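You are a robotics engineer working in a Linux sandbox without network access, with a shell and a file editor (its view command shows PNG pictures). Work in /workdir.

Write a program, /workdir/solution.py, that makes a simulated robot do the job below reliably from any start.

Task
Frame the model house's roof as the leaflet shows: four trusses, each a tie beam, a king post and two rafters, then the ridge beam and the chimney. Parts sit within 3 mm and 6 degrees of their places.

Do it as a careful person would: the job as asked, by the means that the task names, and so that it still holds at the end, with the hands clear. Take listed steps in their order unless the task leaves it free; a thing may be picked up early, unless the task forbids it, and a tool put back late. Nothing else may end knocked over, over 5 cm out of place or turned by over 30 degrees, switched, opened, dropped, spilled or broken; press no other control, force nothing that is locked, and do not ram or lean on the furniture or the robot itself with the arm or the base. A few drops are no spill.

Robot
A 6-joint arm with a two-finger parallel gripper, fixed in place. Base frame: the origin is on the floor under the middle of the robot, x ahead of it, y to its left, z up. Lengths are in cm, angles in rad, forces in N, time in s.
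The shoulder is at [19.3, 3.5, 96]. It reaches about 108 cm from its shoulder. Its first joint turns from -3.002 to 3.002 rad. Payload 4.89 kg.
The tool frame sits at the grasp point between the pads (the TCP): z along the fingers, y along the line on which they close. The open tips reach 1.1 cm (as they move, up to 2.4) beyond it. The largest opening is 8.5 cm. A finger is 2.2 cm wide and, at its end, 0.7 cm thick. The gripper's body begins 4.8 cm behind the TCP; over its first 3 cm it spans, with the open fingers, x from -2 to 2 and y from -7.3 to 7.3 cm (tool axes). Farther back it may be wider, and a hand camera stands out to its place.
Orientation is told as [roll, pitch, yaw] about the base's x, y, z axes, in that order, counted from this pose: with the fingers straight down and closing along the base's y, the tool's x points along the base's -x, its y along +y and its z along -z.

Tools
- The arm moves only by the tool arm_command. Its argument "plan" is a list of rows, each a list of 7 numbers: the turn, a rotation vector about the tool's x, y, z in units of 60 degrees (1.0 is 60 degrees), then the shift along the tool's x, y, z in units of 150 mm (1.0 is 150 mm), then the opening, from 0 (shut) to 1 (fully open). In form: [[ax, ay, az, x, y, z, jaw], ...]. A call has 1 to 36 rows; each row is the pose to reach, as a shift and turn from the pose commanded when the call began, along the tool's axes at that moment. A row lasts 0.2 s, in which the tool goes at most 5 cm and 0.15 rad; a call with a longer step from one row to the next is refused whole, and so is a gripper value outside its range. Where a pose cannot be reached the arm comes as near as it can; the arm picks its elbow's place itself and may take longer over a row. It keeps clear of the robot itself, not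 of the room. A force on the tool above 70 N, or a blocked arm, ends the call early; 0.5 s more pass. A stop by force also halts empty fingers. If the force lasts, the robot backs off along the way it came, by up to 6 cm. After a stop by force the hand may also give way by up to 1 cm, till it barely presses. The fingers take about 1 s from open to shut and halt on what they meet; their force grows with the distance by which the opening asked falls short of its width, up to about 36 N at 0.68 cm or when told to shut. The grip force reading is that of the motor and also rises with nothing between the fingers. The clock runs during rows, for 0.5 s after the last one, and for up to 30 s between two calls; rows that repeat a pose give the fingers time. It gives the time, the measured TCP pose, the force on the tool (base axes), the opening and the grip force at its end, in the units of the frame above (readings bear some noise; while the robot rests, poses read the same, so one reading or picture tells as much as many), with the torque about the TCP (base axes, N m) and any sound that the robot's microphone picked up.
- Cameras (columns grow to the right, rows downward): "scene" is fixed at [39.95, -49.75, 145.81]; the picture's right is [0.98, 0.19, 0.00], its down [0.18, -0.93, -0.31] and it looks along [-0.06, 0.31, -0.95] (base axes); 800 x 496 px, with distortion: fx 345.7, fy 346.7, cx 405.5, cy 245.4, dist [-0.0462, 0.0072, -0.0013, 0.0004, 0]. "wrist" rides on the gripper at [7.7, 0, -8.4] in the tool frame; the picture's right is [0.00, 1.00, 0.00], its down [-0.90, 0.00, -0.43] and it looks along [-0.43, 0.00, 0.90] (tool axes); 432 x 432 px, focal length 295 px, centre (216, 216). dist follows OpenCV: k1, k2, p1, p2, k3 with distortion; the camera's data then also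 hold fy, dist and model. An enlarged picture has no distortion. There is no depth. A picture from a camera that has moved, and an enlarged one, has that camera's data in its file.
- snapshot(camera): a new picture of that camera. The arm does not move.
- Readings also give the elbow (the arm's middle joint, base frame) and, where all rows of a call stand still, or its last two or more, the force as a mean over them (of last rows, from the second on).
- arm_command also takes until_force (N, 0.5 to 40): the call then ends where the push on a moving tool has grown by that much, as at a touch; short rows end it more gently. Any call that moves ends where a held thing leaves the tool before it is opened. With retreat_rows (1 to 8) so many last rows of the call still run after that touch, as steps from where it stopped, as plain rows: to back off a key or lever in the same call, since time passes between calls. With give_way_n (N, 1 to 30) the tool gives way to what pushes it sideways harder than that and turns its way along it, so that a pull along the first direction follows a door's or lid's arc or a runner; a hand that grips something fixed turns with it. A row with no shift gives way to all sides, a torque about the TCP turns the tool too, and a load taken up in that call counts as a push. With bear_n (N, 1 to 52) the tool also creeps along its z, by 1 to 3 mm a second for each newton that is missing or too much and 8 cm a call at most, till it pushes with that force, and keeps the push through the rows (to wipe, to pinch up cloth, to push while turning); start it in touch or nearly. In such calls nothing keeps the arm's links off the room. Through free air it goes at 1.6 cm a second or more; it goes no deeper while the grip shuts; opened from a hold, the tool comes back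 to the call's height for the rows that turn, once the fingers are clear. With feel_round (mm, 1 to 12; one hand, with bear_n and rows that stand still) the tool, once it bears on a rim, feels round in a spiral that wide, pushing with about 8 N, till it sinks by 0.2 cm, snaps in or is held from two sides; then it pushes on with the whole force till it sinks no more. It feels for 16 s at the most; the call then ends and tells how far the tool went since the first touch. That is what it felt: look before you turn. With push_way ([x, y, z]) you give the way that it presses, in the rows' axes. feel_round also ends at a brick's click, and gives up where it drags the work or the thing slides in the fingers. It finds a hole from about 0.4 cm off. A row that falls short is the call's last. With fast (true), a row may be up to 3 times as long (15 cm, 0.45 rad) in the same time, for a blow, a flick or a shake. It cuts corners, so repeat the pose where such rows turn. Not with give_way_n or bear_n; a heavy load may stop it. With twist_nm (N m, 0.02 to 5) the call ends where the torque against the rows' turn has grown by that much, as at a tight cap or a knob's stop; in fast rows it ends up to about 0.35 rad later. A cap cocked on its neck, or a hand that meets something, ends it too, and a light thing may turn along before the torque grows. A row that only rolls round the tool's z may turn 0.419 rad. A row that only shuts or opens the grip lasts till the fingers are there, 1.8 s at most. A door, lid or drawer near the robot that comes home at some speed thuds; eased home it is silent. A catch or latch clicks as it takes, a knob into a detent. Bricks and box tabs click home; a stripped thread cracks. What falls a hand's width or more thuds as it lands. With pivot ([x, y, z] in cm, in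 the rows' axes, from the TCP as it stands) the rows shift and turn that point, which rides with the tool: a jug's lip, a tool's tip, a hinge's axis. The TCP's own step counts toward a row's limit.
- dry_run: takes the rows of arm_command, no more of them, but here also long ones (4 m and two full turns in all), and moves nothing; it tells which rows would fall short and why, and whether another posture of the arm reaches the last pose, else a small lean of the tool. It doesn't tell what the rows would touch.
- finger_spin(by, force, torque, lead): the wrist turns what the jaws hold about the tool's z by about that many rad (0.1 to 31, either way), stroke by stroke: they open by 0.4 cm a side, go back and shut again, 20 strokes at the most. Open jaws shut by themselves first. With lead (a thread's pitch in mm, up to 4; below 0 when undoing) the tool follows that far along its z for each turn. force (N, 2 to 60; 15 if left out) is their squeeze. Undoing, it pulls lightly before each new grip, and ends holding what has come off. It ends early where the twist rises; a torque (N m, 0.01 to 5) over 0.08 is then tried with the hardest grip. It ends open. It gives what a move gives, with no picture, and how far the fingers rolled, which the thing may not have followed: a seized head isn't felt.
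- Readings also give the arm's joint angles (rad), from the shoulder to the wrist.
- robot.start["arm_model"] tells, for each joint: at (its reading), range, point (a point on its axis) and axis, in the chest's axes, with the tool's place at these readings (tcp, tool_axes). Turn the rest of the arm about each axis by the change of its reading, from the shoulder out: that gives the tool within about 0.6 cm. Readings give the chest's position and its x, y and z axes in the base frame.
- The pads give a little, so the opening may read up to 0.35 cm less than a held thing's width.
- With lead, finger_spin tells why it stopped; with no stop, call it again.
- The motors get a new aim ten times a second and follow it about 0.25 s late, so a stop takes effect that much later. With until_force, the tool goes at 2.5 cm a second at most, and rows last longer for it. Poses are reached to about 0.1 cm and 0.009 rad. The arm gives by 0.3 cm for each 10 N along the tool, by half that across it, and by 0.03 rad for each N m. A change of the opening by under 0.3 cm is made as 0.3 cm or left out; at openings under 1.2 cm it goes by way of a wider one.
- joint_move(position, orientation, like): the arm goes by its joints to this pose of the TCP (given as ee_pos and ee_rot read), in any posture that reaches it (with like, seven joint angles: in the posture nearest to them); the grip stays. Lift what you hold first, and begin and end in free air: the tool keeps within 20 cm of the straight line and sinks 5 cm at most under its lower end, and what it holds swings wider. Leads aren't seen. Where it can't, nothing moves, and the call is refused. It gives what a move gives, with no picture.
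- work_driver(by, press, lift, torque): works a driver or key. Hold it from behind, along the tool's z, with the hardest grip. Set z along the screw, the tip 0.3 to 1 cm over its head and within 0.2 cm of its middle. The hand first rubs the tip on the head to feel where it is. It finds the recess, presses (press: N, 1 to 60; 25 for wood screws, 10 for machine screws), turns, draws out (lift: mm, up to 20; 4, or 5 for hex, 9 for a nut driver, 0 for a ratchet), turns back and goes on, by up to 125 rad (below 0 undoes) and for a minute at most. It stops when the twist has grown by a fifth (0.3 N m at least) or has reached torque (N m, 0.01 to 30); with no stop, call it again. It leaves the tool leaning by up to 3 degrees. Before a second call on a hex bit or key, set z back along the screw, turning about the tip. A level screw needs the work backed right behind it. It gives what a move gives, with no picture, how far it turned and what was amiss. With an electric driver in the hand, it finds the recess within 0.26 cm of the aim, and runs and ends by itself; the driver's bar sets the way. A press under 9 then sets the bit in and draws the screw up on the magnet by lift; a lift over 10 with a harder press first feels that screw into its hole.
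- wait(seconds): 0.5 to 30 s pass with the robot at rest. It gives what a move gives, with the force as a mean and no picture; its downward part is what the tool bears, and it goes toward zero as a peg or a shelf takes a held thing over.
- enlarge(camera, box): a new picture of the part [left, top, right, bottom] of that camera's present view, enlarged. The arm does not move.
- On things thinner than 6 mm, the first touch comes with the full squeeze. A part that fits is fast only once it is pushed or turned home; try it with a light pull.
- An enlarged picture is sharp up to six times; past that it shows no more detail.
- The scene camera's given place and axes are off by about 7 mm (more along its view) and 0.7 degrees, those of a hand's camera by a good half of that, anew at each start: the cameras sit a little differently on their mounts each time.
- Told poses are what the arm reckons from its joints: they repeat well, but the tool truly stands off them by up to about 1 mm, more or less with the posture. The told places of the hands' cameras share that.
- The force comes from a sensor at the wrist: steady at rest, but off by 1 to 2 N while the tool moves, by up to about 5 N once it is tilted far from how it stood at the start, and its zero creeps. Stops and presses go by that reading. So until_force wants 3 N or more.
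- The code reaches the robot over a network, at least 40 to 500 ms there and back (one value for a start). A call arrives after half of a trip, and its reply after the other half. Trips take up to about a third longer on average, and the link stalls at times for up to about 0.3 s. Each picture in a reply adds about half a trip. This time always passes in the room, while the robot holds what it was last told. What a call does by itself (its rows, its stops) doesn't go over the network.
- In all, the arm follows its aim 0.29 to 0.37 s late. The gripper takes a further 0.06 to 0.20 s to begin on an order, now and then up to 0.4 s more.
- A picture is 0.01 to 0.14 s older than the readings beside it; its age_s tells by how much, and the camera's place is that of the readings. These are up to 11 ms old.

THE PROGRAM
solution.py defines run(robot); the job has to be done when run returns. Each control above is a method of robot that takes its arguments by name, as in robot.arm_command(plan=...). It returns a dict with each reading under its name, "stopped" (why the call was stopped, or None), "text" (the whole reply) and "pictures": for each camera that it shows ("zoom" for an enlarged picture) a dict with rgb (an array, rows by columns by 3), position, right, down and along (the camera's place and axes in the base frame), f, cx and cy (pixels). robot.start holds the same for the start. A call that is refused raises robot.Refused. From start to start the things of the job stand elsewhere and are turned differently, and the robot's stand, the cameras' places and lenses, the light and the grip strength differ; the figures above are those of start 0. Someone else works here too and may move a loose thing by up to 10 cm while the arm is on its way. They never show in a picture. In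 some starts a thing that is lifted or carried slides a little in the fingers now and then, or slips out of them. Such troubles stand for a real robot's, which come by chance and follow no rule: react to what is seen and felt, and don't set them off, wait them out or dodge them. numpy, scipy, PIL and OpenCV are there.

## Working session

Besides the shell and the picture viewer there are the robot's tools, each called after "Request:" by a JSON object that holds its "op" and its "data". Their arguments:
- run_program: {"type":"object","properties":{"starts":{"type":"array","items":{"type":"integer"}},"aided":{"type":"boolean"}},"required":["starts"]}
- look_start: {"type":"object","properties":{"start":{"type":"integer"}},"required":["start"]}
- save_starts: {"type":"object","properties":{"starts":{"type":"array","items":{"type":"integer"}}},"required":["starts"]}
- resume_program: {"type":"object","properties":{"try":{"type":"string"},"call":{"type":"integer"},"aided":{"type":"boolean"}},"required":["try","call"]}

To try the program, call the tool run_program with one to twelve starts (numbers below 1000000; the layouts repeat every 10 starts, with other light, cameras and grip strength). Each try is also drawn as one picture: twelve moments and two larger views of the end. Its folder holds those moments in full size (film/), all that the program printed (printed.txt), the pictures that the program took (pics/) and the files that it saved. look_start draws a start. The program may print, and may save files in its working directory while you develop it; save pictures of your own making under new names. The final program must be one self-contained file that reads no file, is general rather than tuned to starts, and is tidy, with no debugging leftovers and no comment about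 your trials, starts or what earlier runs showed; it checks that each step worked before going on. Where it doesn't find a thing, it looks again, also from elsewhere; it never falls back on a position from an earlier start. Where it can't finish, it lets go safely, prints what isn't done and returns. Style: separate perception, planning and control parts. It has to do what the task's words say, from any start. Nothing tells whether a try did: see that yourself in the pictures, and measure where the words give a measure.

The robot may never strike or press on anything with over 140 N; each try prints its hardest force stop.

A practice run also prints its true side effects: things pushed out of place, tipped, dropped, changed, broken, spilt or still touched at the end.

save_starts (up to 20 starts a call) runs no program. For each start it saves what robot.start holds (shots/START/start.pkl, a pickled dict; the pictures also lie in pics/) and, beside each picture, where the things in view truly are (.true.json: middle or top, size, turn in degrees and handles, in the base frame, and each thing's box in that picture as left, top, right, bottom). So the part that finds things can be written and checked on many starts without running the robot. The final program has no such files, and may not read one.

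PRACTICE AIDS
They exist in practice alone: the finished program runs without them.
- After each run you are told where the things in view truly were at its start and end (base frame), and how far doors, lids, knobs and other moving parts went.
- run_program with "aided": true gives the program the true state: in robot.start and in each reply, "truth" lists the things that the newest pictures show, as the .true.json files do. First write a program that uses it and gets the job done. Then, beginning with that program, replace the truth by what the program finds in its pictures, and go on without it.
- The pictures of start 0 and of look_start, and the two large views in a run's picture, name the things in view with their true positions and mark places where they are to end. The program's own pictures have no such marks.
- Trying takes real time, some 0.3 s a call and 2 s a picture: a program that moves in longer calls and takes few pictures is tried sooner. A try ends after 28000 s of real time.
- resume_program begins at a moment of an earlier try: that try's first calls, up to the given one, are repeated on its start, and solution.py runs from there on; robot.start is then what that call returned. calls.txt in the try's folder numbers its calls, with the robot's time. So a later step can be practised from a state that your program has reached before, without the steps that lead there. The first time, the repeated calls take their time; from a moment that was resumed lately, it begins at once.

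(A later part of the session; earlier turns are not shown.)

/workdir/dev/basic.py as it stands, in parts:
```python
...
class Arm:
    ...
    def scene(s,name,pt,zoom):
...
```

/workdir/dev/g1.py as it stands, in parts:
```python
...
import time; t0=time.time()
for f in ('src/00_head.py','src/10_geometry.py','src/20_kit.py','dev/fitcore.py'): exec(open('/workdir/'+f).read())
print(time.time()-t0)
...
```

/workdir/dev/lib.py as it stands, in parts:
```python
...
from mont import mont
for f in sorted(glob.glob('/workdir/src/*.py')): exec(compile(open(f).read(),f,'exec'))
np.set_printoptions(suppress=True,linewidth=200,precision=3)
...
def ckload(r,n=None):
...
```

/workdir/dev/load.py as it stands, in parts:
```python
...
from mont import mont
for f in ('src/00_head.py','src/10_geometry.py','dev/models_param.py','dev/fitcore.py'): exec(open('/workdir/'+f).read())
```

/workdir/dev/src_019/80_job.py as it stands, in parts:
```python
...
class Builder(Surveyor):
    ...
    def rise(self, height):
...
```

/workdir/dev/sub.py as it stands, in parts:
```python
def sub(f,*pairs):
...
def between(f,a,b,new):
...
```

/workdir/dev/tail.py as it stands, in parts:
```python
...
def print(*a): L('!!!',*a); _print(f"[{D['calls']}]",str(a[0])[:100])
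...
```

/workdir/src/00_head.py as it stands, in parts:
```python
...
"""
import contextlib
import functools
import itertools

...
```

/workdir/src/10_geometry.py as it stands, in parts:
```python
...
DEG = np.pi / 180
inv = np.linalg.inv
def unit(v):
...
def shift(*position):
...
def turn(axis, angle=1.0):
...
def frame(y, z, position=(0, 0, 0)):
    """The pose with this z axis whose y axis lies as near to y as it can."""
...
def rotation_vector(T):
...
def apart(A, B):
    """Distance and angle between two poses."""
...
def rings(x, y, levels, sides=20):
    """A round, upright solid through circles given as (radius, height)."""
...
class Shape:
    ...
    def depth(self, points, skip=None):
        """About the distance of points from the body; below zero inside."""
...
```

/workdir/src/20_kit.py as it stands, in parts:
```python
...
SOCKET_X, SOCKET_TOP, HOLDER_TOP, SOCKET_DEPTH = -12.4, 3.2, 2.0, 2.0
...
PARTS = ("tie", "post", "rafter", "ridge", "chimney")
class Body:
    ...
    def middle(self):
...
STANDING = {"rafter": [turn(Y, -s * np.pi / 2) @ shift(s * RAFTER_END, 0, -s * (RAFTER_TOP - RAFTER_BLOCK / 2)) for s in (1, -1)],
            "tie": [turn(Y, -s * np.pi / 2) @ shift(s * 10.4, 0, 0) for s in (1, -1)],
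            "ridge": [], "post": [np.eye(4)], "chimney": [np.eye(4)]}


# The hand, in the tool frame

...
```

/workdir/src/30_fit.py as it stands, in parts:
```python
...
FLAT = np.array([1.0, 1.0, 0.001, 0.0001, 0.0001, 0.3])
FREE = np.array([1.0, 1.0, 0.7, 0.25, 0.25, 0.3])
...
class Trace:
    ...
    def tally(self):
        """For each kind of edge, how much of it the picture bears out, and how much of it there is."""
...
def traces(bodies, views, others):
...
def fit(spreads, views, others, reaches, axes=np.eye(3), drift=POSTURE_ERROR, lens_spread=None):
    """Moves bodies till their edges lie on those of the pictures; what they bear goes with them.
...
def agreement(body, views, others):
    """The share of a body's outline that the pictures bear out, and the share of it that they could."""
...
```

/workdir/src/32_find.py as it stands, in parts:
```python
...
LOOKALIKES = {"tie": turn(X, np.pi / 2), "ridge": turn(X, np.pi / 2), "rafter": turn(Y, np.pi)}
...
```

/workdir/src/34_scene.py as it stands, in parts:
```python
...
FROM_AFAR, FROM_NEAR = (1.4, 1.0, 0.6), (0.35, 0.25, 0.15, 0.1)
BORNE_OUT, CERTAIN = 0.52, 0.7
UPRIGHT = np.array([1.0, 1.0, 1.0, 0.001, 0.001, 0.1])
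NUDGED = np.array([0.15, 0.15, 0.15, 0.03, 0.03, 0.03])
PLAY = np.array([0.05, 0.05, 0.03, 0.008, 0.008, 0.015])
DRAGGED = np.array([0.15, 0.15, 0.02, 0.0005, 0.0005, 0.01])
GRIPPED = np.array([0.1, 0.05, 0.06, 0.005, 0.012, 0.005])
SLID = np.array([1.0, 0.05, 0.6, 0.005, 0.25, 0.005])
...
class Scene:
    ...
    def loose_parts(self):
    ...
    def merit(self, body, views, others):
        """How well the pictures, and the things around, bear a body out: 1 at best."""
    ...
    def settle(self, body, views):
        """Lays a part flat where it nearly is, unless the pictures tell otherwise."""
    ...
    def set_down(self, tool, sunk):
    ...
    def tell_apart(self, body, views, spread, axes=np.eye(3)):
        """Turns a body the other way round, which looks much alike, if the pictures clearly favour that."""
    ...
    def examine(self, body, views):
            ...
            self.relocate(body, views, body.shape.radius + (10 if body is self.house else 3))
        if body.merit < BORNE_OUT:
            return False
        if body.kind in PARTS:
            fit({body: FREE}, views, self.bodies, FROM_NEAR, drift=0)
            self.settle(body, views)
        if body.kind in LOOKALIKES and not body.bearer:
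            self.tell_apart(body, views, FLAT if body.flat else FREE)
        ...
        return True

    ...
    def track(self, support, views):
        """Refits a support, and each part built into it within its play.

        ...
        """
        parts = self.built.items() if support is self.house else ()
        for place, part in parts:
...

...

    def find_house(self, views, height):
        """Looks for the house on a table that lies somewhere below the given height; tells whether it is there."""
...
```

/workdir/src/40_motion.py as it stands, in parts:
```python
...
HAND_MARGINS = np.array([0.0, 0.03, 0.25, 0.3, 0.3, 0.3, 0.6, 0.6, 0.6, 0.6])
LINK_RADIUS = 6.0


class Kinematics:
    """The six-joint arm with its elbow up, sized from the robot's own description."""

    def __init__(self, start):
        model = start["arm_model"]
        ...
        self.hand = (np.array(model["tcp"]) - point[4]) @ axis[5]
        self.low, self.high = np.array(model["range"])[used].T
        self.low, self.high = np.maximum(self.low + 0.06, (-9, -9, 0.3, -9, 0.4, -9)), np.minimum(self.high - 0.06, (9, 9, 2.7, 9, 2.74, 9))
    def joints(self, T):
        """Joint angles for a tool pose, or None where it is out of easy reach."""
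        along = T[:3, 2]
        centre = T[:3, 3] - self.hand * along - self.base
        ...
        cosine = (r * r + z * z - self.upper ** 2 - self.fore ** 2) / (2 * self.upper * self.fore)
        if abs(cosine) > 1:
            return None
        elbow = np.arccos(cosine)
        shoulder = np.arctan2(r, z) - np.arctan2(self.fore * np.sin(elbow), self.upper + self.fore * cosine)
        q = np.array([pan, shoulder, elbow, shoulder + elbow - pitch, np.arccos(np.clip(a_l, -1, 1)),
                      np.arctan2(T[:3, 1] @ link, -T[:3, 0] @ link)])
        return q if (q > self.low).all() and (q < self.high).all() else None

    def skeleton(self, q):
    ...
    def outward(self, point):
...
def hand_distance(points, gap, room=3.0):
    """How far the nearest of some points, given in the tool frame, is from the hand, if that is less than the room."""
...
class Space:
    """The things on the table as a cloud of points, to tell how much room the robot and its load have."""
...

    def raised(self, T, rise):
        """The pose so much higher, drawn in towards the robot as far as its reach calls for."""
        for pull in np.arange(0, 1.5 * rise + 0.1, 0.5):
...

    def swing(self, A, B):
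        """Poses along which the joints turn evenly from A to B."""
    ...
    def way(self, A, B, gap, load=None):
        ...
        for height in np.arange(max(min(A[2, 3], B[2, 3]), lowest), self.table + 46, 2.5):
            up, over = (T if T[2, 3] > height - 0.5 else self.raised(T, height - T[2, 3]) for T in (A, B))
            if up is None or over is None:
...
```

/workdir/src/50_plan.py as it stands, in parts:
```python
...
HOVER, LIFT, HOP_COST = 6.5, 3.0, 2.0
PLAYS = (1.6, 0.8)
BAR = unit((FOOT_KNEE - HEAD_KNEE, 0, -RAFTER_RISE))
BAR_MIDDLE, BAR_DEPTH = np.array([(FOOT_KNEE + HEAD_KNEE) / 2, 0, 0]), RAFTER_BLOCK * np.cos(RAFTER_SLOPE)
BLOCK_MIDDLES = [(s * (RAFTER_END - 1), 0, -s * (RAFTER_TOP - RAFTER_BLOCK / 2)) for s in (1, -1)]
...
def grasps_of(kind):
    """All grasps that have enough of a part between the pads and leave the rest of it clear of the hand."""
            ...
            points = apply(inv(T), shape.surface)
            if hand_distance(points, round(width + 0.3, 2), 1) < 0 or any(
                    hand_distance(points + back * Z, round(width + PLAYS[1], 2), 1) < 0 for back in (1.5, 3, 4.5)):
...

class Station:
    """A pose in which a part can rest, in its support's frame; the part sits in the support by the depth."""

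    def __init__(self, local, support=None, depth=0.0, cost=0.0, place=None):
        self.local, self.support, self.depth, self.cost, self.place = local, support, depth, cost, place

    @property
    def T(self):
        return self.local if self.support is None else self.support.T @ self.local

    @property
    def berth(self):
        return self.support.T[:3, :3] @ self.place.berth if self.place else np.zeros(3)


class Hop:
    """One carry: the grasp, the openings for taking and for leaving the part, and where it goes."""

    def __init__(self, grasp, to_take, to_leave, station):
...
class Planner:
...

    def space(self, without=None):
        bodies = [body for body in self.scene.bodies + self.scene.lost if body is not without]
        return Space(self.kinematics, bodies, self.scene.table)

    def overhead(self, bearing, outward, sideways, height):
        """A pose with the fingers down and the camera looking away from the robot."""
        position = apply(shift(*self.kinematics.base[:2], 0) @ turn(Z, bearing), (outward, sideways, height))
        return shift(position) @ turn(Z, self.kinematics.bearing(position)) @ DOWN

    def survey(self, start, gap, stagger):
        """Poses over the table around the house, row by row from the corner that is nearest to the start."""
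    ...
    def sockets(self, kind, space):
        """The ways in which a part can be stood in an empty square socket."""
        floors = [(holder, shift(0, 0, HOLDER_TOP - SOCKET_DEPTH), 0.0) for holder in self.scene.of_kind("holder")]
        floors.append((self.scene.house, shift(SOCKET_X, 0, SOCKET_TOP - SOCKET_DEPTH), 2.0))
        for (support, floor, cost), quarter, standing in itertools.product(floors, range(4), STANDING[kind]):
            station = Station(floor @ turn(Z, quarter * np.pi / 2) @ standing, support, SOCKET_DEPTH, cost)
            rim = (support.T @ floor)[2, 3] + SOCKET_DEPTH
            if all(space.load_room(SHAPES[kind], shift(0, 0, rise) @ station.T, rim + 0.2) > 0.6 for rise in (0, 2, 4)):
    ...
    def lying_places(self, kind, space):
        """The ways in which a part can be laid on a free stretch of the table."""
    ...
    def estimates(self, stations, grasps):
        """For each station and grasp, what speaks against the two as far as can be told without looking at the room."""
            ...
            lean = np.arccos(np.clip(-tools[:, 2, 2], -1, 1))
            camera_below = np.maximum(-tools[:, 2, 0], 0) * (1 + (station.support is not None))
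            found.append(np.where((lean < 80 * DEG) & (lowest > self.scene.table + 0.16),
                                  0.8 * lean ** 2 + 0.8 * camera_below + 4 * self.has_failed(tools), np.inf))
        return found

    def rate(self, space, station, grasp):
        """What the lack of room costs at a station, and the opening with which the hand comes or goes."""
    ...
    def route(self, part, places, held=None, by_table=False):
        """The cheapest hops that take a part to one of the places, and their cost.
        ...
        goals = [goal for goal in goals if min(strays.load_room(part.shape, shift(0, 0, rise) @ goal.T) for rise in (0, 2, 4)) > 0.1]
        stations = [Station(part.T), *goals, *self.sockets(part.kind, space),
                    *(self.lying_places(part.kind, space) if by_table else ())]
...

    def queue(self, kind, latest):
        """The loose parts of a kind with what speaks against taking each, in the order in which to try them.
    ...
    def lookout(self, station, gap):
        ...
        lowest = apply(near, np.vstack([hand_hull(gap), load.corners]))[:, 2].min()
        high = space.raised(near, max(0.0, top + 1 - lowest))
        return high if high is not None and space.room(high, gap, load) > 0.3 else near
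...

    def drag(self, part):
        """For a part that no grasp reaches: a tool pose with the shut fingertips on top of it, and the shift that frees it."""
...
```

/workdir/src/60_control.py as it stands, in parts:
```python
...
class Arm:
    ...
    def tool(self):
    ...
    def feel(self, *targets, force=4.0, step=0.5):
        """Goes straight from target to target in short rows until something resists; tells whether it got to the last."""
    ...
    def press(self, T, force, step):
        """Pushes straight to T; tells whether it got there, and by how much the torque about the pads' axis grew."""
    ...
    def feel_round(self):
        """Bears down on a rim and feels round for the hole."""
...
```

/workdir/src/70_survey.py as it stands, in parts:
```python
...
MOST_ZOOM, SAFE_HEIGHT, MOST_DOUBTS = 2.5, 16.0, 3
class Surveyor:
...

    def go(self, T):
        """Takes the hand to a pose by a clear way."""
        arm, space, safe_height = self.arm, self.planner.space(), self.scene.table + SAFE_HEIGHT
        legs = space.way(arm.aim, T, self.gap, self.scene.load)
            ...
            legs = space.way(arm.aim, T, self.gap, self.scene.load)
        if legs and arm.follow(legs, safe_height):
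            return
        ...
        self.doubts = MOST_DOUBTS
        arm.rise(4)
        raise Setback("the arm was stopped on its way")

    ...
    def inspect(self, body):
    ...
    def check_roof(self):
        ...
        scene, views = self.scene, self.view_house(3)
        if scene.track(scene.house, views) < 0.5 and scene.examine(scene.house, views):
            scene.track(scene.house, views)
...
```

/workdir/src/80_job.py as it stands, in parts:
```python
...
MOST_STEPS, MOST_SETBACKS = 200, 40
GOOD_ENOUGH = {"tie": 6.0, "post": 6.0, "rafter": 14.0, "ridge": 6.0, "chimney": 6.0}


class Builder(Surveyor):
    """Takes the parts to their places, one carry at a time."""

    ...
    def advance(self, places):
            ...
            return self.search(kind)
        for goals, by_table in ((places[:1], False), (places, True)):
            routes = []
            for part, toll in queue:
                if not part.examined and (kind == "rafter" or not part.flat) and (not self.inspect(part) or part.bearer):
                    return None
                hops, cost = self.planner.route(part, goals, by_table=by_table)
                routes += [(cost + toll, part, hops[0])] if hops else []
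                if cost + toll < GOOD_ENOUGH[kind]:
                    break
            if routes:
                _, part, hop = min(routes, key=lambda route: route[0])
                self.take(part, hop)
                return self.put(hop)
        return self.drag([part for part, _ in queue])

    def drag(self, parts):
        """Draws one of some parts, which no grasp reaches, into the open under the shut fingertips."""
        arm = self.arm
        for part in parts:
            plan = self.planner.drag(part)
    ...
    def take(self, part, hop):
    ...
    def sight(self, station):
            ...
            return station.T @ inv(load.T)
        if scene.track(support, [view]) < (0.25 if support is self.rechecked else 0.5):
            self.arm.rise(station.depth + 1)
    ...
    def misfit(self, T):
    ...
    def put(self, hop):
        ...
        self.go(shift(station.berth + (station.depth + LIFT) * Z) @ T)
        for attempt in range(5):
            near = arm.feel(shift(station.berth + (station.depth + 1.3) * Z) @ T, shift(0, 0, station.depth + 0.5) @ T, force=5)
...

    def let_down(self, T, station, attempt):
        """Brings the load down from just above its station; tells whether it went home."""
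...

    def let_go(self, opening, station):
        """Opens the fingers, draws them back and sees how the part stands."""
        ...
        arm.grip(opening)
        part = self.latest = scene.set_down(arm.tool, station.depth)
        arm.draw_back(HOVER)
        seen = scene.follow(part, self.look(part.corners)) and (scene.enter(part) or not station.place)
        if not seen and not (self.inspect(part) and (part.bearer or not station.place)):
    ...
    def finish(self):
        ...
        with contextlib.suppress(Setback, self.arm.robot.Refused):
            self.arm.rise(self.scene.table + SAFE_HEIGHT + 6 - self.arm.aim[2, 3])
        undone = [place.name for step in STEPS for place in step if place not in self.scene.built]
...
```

View /workdir/v/a.png

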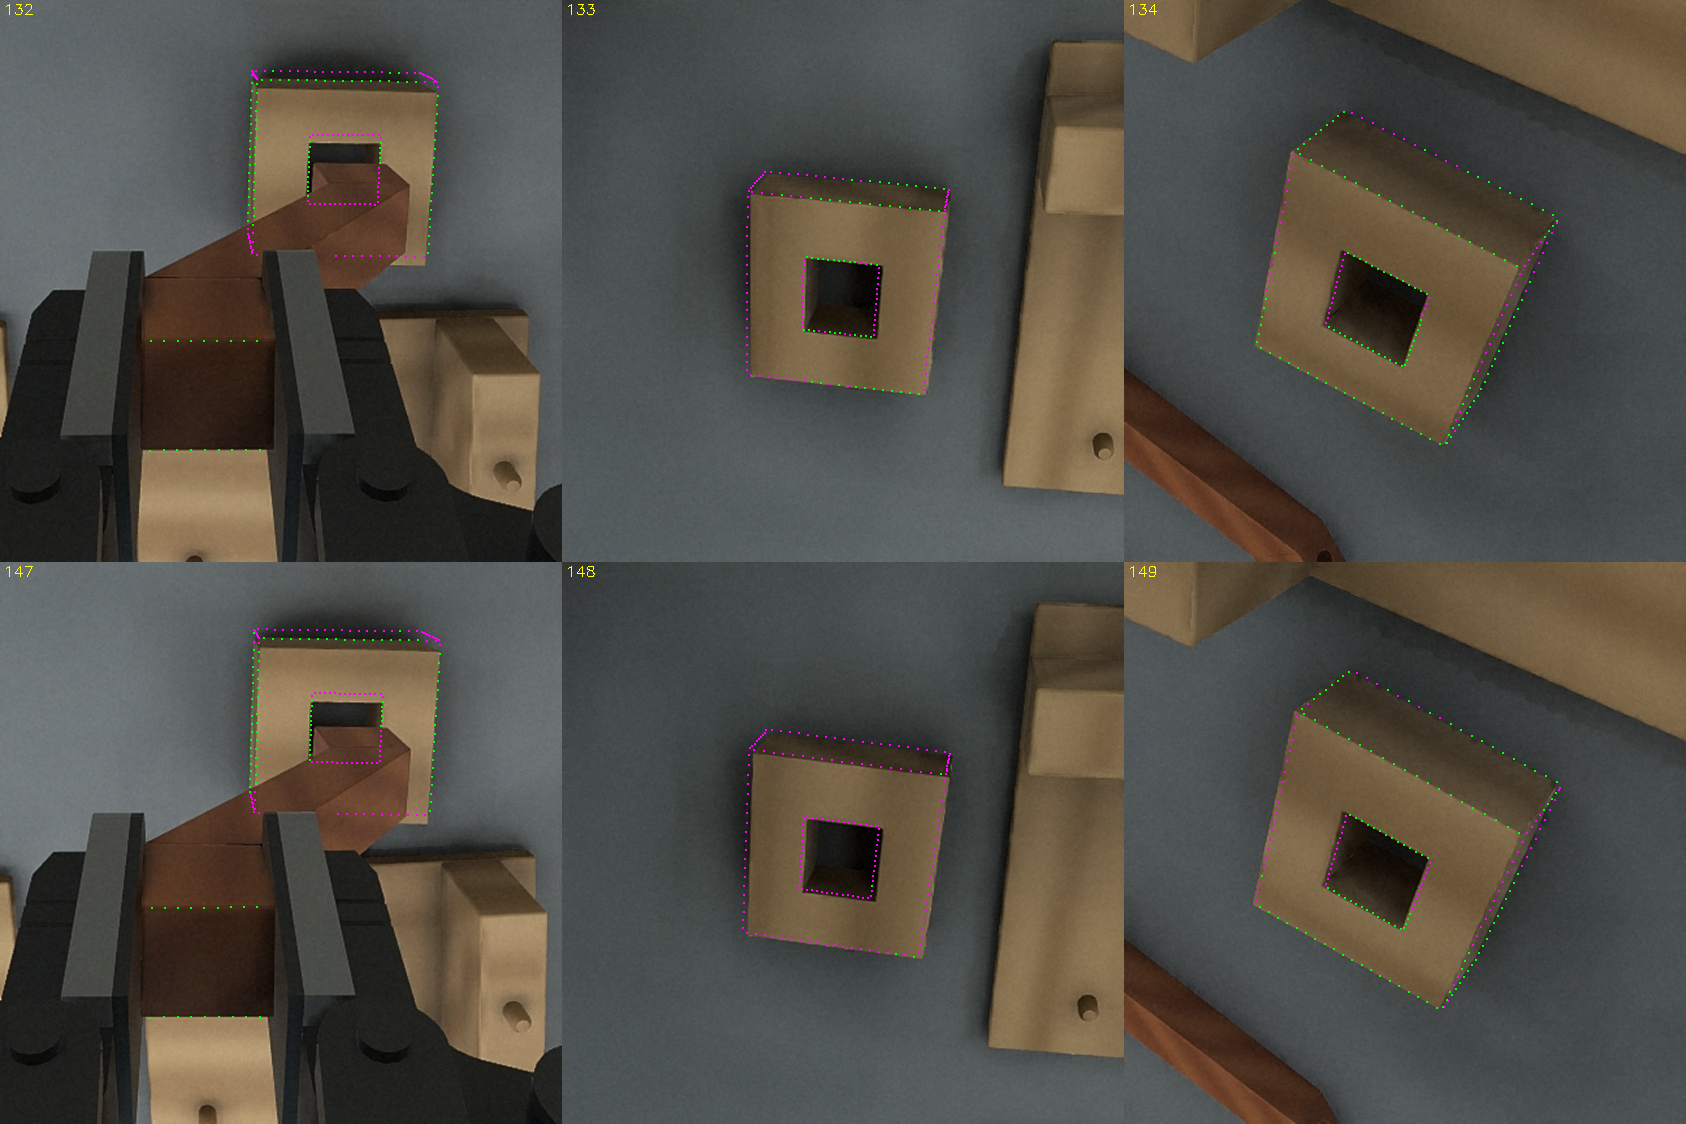

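```bash
cd /workdir && rm -rf dev/src_021 && cp -r src dev/src_021 && cat > dev/e1.py <<'E'
exec(open('/workdir/dev/sub.py').read())
sub('src/00_head.py',("import contextlib\n","import contextlib\nimport copy\n"))
# ---- kinematics
between('src/40_motion.py','LINK_RADIUS = 6.0','class Kinematics','''LINK_RADIUS = 6.0
# Turns of the first joint, and for each the least turn of the second that keeps the elbow off the robot's body.
ELBOW_CLEAR = (-2.0, -1.7, 0.4, 0.7, 1.6, 1.9), (0.4, -0.5, -0.5, -0.24, -0.07, 0.2)
IN_PASSING = np.array([0.04, 0.01, 0.15, 0.04, 0.15, 0.04])


''')
between('src/40_motion.py','        self.low, self.high = np.array(model["range"])','        along = T[:3, 2]','''        low, high = np.array(model["range"])[used].T
        self.low = np.maximum(low + 0.06, (-9, -9, 0.36, -9, 0.4, -9))
        self.high = np.minimum(high - 0.06, (9, 9, 2.7, 9, 2.74, 9))
        self.leeway = np.zeros(6)

    def solve(self, T):
        """Joint angles for a tool pose, whatever the joints' ranges; None where there are none."""
''')
sub('src/40_motion.py',('''        if abs(cosine) > 1:
            return None
        elbow = np.arccos(cosine)
''','''        if abs(cosine) > 1.01:
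            return None
        elbow = np.arccos(np.clip(cosine, -1, 1))
'''),('''        q = np.array([pan, shoulder, elbow, shoulder + elbow - pitch, np.arccos(np.clip(a_l, -1, 1)),
                      np.arctan2(T[:3, 1] @ link, -T[:3, 0] @ link)])
        return q if (q > self.low).all() and (q < self.high).all() else None
''','''        return np.array([pan, shoulder, elbow, shoulder + elbow - pitch, np.arccos(np.clip(a_l, -1, 1)),
                         np.arctan2(T[:3, 1] @ link, -T[:3, 0] @ link)])

    def strain(self, q):
        """How far each joint is beyond its easy range."""
        strain = np.maximum(self.low - q, q - self.high)
        strain[1] = max(strain[1], np.interp(q[0], *ELBOW_CLEAR) - q[1])
        return strain

    def joints(self, T):
        """Joint angles for a tool pose, or None where it is out of easy reach."""
        q = self.solve(T)
        return q if q is not None and (self.strain(q) < self.leeway).all() else None

    def setting_out(self, T):
        """A copy for ways that begin at T: they may go somewhat beyond the easy range, and as far as T does."""
        wider, q = copy.copy(self), self.solve(T)
        wider.leeway = IN_PASSING if q is None else np.maximum(IN_PASSING, self.strain(q) + 0.03)
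        return wider

    def raised(self, T, rise):
        """The pose so much higher, drawn in towards the robot or pushed out as far as its reach calls for."""
        for pull in sorted(np.arange(-rise, 1.5 * rise + 0.1, 0.5), key=abs):
            higher = shift(rise * Z - pull * self.outward(T[:3, 3])) @ T
            if self.joints(higher) is not None:
                return higher
        return None
'''))
between('src/40_motion.py','''    def raised(self, T, rise):
        """The pose so much higher, drawn in towards the robot as far''','    def swing','')
sub('src/40_motion.py',("else self.raised(T, height - T[2, 3]) for T in (A, B))","else self.kinematics.raised(T, height - T[2, 3]) for T in (A, B))"),
 ("for pull in sorted(np.arange(-rise, 1.5 * rise + 0.1, 0.5), key=abs):","for pull in sorted(np.arange(-int(rise), 1.5 * rise + 0.1, 0.5), key=abs):"))
sub('src/50_plan.py',("high = space.raised(near,","high = self.kinematics.raised(near,"),
('''    def space(self, without=None):
        bodies = [body for body in self.scene.bodies + self.scene.lost if body is not without]
        return Space(self.kinematics, bodies, self.scene.table)
''','''    def space(self, without=None):
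        bodies = [body for body in self.scene.bodies + self.scene.lost if body is not without]
        return Space(self.kinematics, bodies, self.scene.table)

    def way(self, A, B, gap):
        """Legs that lead the hand and its load from A to B; None if there are none."""
        space = self.space()
        space.kinematics = self.kinematics.setting_out(A)
        return space.way(A, B, gap, self.scene.load)
'''))
between('src/70_survey.py','        arm, space, safe_height = self.arm','        if legs and arm.follow','''        arm, safe_height = self.arm, self.scene.table + SAFE_HEIGHT
        legs = self.planner.way(arm.aim, T, self.gap)
        if legs is None and arm.aim[2, 3] < safe_height + 10:
            self.climb(5)
            legs = self.planner.way(arm.aim, T, self.gap)
''')
sub('src/70_survey.py',("        arm.rise(4)\n","        self.climb(4)\n"),('''    def go(self, T):
''','''    def climb(self, height):
        """Takes the hand so much higher, and nearer to the robot if the arm is at full stretch."""
        T = self.kinematics.setting_out(self.arm.aim).raised(self.arm.aim, height) if height > 0 else None
        if T is not None:
            self.arm.feel(T, force=20)

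    def go(self, T):
'''))
sub('src/80_job.py',("self.arm.rise(self.scene.table + SAFE_HEIGHT + 6 - self.arm.aim[2, 3])","self.climb(self.scene.table + SAFE_HEIGHT + 6 - self.arm.aim[2, 3])"))
# ---- lean in sockets, arrivals and departures
sub('src/20_kit.py',('''            "ridge": [], "post": [np.eye(4)], "chimney": [np.eye(4)]}
''','''            "ridge": [], "post": [np.eye(4)], "chimney": [np.eye(4)]}
# How far a rafter that stands on its foot or on its head leans over, in the holder and in the house's tighter socket.
LEANS = {("rafter", "holder"): (1.8 * DEG, -4.9 * DEG), ("rafter", "house"): (0.4 * DEG, -3.4 * DEG)}
'''))
between('src/50_plan.py','class Station:','    @property\n    def berth','''class Station:
    """A pose in which a part can be set down, in its support's frame.

    The part sits in the support by the depth. Once let go, it shifts by the sag, in its own frame.
    """

    def __init__(self, local, support=None, depth=0.0, cost=0.0, place=None, sag=np.eye(4)):
        self.local, self.support, self.depth, self.cost, self.place, self.sag = local, support, depth, cost, place, sag

    @property
    def T(self):
        return self.local if self.support is None else self.support.T @ self.local

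    @property
    def settled(self):
        return Station(self.T @ self.sag, depth=self.depth)

''')
between('src/50_plan.py','        floors.append((self.scene.house','            rim = (support.T','''        floors.append((self.scene.house, shift(SOCKET_X, 0, SOCKET_TOP - SOCKET_DEPTH), 3.0))
        for (support, floor, cost), quarter, end in itertools.product(floors, range(4), range(len(STANDING[kind]))):
            standing, lean = STANDING[kind][end], LEANS.get((kind, support.kind), (0, 0))[end]
            station = Station(floor @ turn(Z, quarter * np.pi / 2) @ standing, support, SOCKET_DEPTH, cost,
                              sag=inv(standing) @ turn(Y, abs(lean)) @ standing)
''')
sub('src/20_kit.py',("(1.8 * DEG, -4.9 * DEG)","(1.8 * DEG, 4.9 * DEG)"),("(0.4 * DEG, -3.4 * DEG)","(0.4 * DEG, 3.4 * DEG)"))
sub('src/50_plan.py',("turn(Y, abs(lean))","turn(Y, lean)"),
('''            camera_below = np.maximum(-tools[:, 2, 0], 0) * (1 + (station.support is not None))
''','''            camera_below = np.maximum(-tools[:, 2, 0], 0)
            if station.support:
                camera_below = 2 * camera_below + 60 * np.maximum(camera_below - 0.86, 0)
'''),("if hand_distance(points, round(width + 0.3, 2), 1) < 0 or any(","if hand_distance(points, round(width + 0.08, 2), 1) < 0 or any("))
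between('src/50_plan.py','        stations = [Station(part.T), *goals','    def queue','''        sockets = [socket for socket in self.sockets(part.kind, space)
                   if held or (np.array(apart(socket.T, part.T)) > (1.5, 0.3)).any()]
        stations = [Station(part.T), *goals, *sockets, *(self.lying_places(part.kind, space) if by_table else ())]
        sides = stations, [station.settled for station in stations]
        grasps = grasps_of(part.kind) + [held] * (held is not None)
        plain = np.array([self.estimates(side, grasps) for side in sides])
        cost, opening = plain + 0.55, np.full(plain.shape, np.nan)
        cost[ARRIVING, 0] = np.inf
        if held:
            cost[LEAVING, 0], cost[LEAVING, 0, -1], opening[LEAVING, 0] = np.inf, 0.0, 0.0
            cost[LEAVING, 1:, -1] = np.inf
        fees, tolls = np.array([grasp.cost for grasp in grasps]) + HOP_COST, np.array([station.cost for station in stations])
        is_goal = np.array([station.place is not None for station in stations])
        for _ in range(1500):
            value = np.where(is_goal, 0.0, np.inf)
            for _ in range(4):
                arriving = cost[ARRIVING] + value[:, None]
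                leaving = cost[LEAVING] + arriving.min(0) + fees
                value = np.where(is_goal, 0.0, leaving.min(1) + tolls)
            if not np.isfinite(value[0]):
                break
            here, hops, rated = 0, [], True
            while not is_goal[here] and rated:
                ranked = [g for g in np.argsort(leaving[here])[:8] if np.isfinite(leaving[here, g])]
                g, there = ranked[0], arriving[:, ranked[0]].argmin()
                hops.append(Hop(grasps[g], opening[LEAVING, here, g], opening[ARRIVING, there, g], stations[there]))
                rated = not np.isnan(hops[-1].to_take + hops[-1].to_leave)
                for k in () if rated else ranked:
                    for side, s in ((LEAVING, here), (ARRIVING, arriving[:, k].argmin())):
                        if np.isnan(opening[side, s, k]) and np.isfinite(cost[LEAVING, here, k]):
                            lack, gap = self.rate(space, sides[side][s], grasps[k])
                            cost[side, s, k], opening[side, s, k] = plain[side, s, k] + lack, gap or 0.0
                here = there
            if rated:
                return hops, value[0]
        return None, np.inf

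''')
sub('src/50_plan.py',("PLAYS = (1.6, 0.8)\n","PLAYS = (1.6, 0.8)\nARRIVING, LEAVING = range(2)\n"))
# ---- job
between('src/80_job.py','        for goals, by_table in ((places[:1], False)','    def drag','''        routes = []
        for goals, by_table in ((places[:1], False), (places[:1], True), (places, True))[:len(places) + 1]:
            for part, toll in queue:
                if not part.examined and (kind == "rafter" or not part.flat) and (not self.inspect(part) or part.bearer):
                    return None
                hops, cost = self.planner.route(part, goals, by_table=by_table)
                routes += [(cost + toll, part, hops[0])] if hops else []
                if cost + toll < GOOD_ENOUGH[kind] + 3 * by_table:
                    break
            if any(cost < GOOD_ENOUGH[kind] + 3 + 6 * by_table for cost, _, _ in routes):
                break
        if not routes:
            return self.drag([part for part, _ in queue])
        _, part, hop = min(routes, key=lambda route: route[0])
        self.take(part, hop)
        return self.put(hop)

''')
between('src/80_job.py','    def let_down','    def let_go','''    def thread(self, T, station, attempt):
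        """Gets the load started on its pegs or in its hole, on later attempts by feeling about.

        Tells the tool pose that then sets it down, or None.
        """
        arm, across = self.arm, unit(T[:3, 1] * (1, 1, 0))
        for number, (a, b) in enumerate(PECKS[0 if station.place else attempt]):
            spot = shift(a * np.cross(across, Z) + b * across) @ T
            if number or self.misfit(spot)[:2].max() > 0.06:
                lifted = [shift(0, 0, 0.3) @ arm.aim] * (number > 0)
                arm.feel(*lifted, shift(0, 0, station.depth + 0.2) @ spot, force=5, step=0.2)
            _, twist = arm.press(shift(0, 0, station.depth - 0.45) @ spot, 12 if station.place else 5, 0.14)
            if arm.tool[2, 3] - T[2, 3] < station.depth - 0.25:
                return spot if twist < 0.2 + 0.05 * attempt else None
        if station.place and attempt >= 2:
            arm.feel_round()
            return T
        return None

    def let_down(self, T, station, attempt):
        """Brings the load down from just above its station; tells whether it went home."""
        T = self.thread(T, station, attempt) if station.support else T
        if T is None:
            return False
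        self.arm.press(shift(0, 0, -0.2) @ T, 12 if station.place else 5, 0.25)
        return (self.misfit(self.sight(station)) < (0.25 if station.place else (1.0, 1.0, 0.6))).all()

''')
sub('src/80_job.py',('''"chimney": 6.0}
''','''"chimney": 6.0}
# Attempt by attempt, where to try for a socket that was missed: along the pads, and across them.
PECKS = [[(0, 0)], [(0, 0), (0, 0.08), (0, -0.08)], [(0.12, 0), (-0.12, 0), (0.25, 0), (-0.25, 0)],
         [(0.2, 0.08), (-0.2, -0.08), (0.2, -0.08), (-0.2, 0.08)], [(0.42, 0), (-0.42, 0), (0.6, 0), (-0.6, 0)]]
'''),("for attempt in range(5):","for attempt in range(len(PECKS)):"),
("part = self.latest = scene.set_down(arm.tool, station.depth)\n","part = self.latest = scene.set_down(arm.tool, station.depth)\n        part.T = part.T @ station.sag\n"),
("if scene.track(support, [view]) < (0.25 if support is self.rechecked else 0.5):","if scene.track(support, [view]) < TRACKED[support.kind] * (0.5 if support is self.rechecked else 1):"))
sub('src/70_survey.py',('scene.track(scene.house, views) < 0.5 and','scene.track(scene.house, views) < TRACKED["house"] and'))
# ---- tracking
sub('src/34_scene.py',("BORNE_OUT, CERTAIN = 0.52, 0.7\n",'BORNE_OUT, CERTAIN = 0.52, 0.7\nTRACKED = {"house": 0.5, "holder": 0.7}\n'))
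between('src/34_scene.py','        parts = self.built.items() if support','    def find_house','''        parts = dict(self.built) if support is self.house else {}
        spreads, start, found = {support: DRAGGED, **{part: PLAY for part in parts.values()}}, support.T, []
        for aside in (np.zeros(3), *rings(0, 0, [(0.3, 0)], 4)):
            support.T = start @ shift(aside)
            for place, part in parts.items():
                part.T = support.T @ place.T
            for view in views:
                view.offset = np.zeros(3)
            fit(spreads, views, self.bodies, FROM_NEAR)
            good, total = sum([trace.tally() for trace in traces(spreads, views, self.bodies)], np.zeros((2, 3)))
            share = min((good.sum() + 10) / (total.sum() + 10), (good[1:].sum() + 5) / (total[1:].sum() + 5))
            found.append((share - 0.03 * aside.any(), [body.T for body in spreads], [view.offset for view in views]))
            if share > TRACKED[support.kind] + 0.15:
                break
        share, poses, offsets = max(found, key=lambda entry: entry[0])
        for body, T in zip(spreads, poses):
            body.T = T
        for view, offset in zip(views, offsets):
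            view.offset = offset
        return share

    def track_load(self, view):
        """Refits the load, which may have slid between the pads; tells whether the picture bears it out.

        Where little of the load shows, it is taken to sit as it did.
        """
        rider, found = view.riders[-1], []
        slides = [shift(x, 0, z) @ turn(Y, angle) for angle in (0, -0.15, 0.15, -0.3, 0.3, -0.5, 0.5)
                  for x, z in ((0, 0), (-0.6, 0), (0.6, 0), (0, 0.6))]
        for number, slide in enumerate([np.eye(4)] + slides):
            rider.T = view.tool @ shift(0, 0, 1.5) @ slide @ shift(0, 0, -1.5) @ self.load.T
            fit({rider: SLID if number else GRIPPED}, [view], self.bodies, (0.45, 0.45)[:2 * number] + FROM_NEAR,
                view.tool[:3, :3])
            share, size = agreement(rider, [view], self.bodies)
            found.append(((share * size + 0.06 * (number == 0)) / (size + 0.06), rider.T))
            if found[-1][0] > (0.85 if number else 0.8):
                break
        self.load.merit, rider.T = max(found, key=lambda pair: pair[0])
        if rider.kind in LOOKALIKES and not self.load.examined:
            self.tell_apart(rider, [view], GRIPPED, view.tool[:3, :3])
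        self.load.T, self.load.examined = inv(view.tool) @ rider.T, True
        return self.load.merit > 0.4

''')
sub('src/34_scene.py',('''        if body.merit < BORNE_OUT:
            return False
        if body.kind in PARTS:
            fit({body: FREE}, views, self.bodies, FROM_NEAR, drift=0)
            self.settle(body, views)
''','''        if body.merit > BORNE_OUT - 0.1 * body.flat:
            fit({body: FLAT if body.flat else FREE}, views, self.bodies, FROM_NEAR)
            body.merit = self.merit(body, views, self.bodies)
        if body.merit < BORNE_OUT:
            return False
        if body.kind in PARTS:
            self.settle(body, views)
'''))
E
python dev/e1.py && export OMP_NUM_THREADS=1 OPENBLAS_NUM_THREADS=1 && cat > dev/t1.py <<'E'
exec(open('/workdir/dev/lib.py').read())
print({k:len(grasps_of(k)) for k in PARTS})
s=ckload('021_start54',347)
for st in s.planner.sockets('rafter',s.planner.space([b for b in s.scene.loose_parts() if b.middle[2]>79][0])):
    print(st.support.kind,(rotation_vector(st.sag)/DEG).round(1),st.sag[:3,3].round(2),round(st.T[2,0]))
E
python dev/t1.py | sort | uniq; sed -i 's#/workdir/src/#/workdir/dev/src_021/#' dev/lib.py; python -c "
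exec(open('/workdir/dev/lib.py').read())
print({k:len(grasps_of(k)) for k in PARTS})"; sed -i 's#/workdir/dev/src_021/#/workdir/src/#' dev/lib.py
```

```text
holder [0.  1.8 0. ] [-0.06  0.   -0.15] 1
holder [0.  4.9 0. ] [0.17 0.   0.4 ] -1
{'tie': 1640, 'post': 522, 'rafter': 1304, 'ridge': 1012, 'chimney': 1092}
{'tie': 2072, 'post': 656, 'rafter': 1634, 'ridge': 1310, 'chimney': 1248}
```

```bash
cd /workdir && ls && ls dev src && wc -l src/* && cat dev/cfg.txt && cat dev/build.sh
```

```text
dev
pics
runs
shots
solution.py
src
start0
v
dev:
basic.py
build.sh
cfg.txt
det.py
det1.pkl
det12.pkl
det13.pkl
det17.pkl
det18.pkl
det20.pkl
det24.pkl
det25.pkl
det26.pkl
det9.pkl
dims.py
e1.py
f1.py
f2.py
f3.py
f4.py
fitcore.py
g1.py
g2.py
lean.py
lg
lib.py
load.py
models_param.py
mont.py
ortho.py
probe_body.py
puts.py
rv.py
s1.pkl
s2.pkl
s3.pkl
s4.pkl
see.py
src_019
src_021
sub.py
survey_run.py
t.py
t1.py
t2.py
t3.py
tail.py
x1.py
x2.py
x_common.py
x_lag.py

src:
00_head.py
10_geometry.py
20_kit.py
30_fit.py
32_find.py
34_scene.py
40_motion.py
50_plan.py
60_control.py
70_survey.py
80_job.py
    19 src/00_head.py
   200 src/10_geometry.py
   210 src/20_kit.py
   203 src/30_fit.py
   196 src/32_find.py
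   363 src/34_scene.py
   207 src/40_motion.py
   334 src/50_plan.py
   123 src/60_control.py
   145 src/70_survey.py
   252 src/80_job.py
  2252 total
dict(setbacks=12,leaflet=1)
#!/bin/bash
# dev/build.sh [extra files]: joins the sources (and a development tail) into solution.py
cd /workdir && cat src/*.py "$@" > solution.py && python3 -c "import ast;ast.parse(open('solution.py').read())" && wc -l solution.py
```

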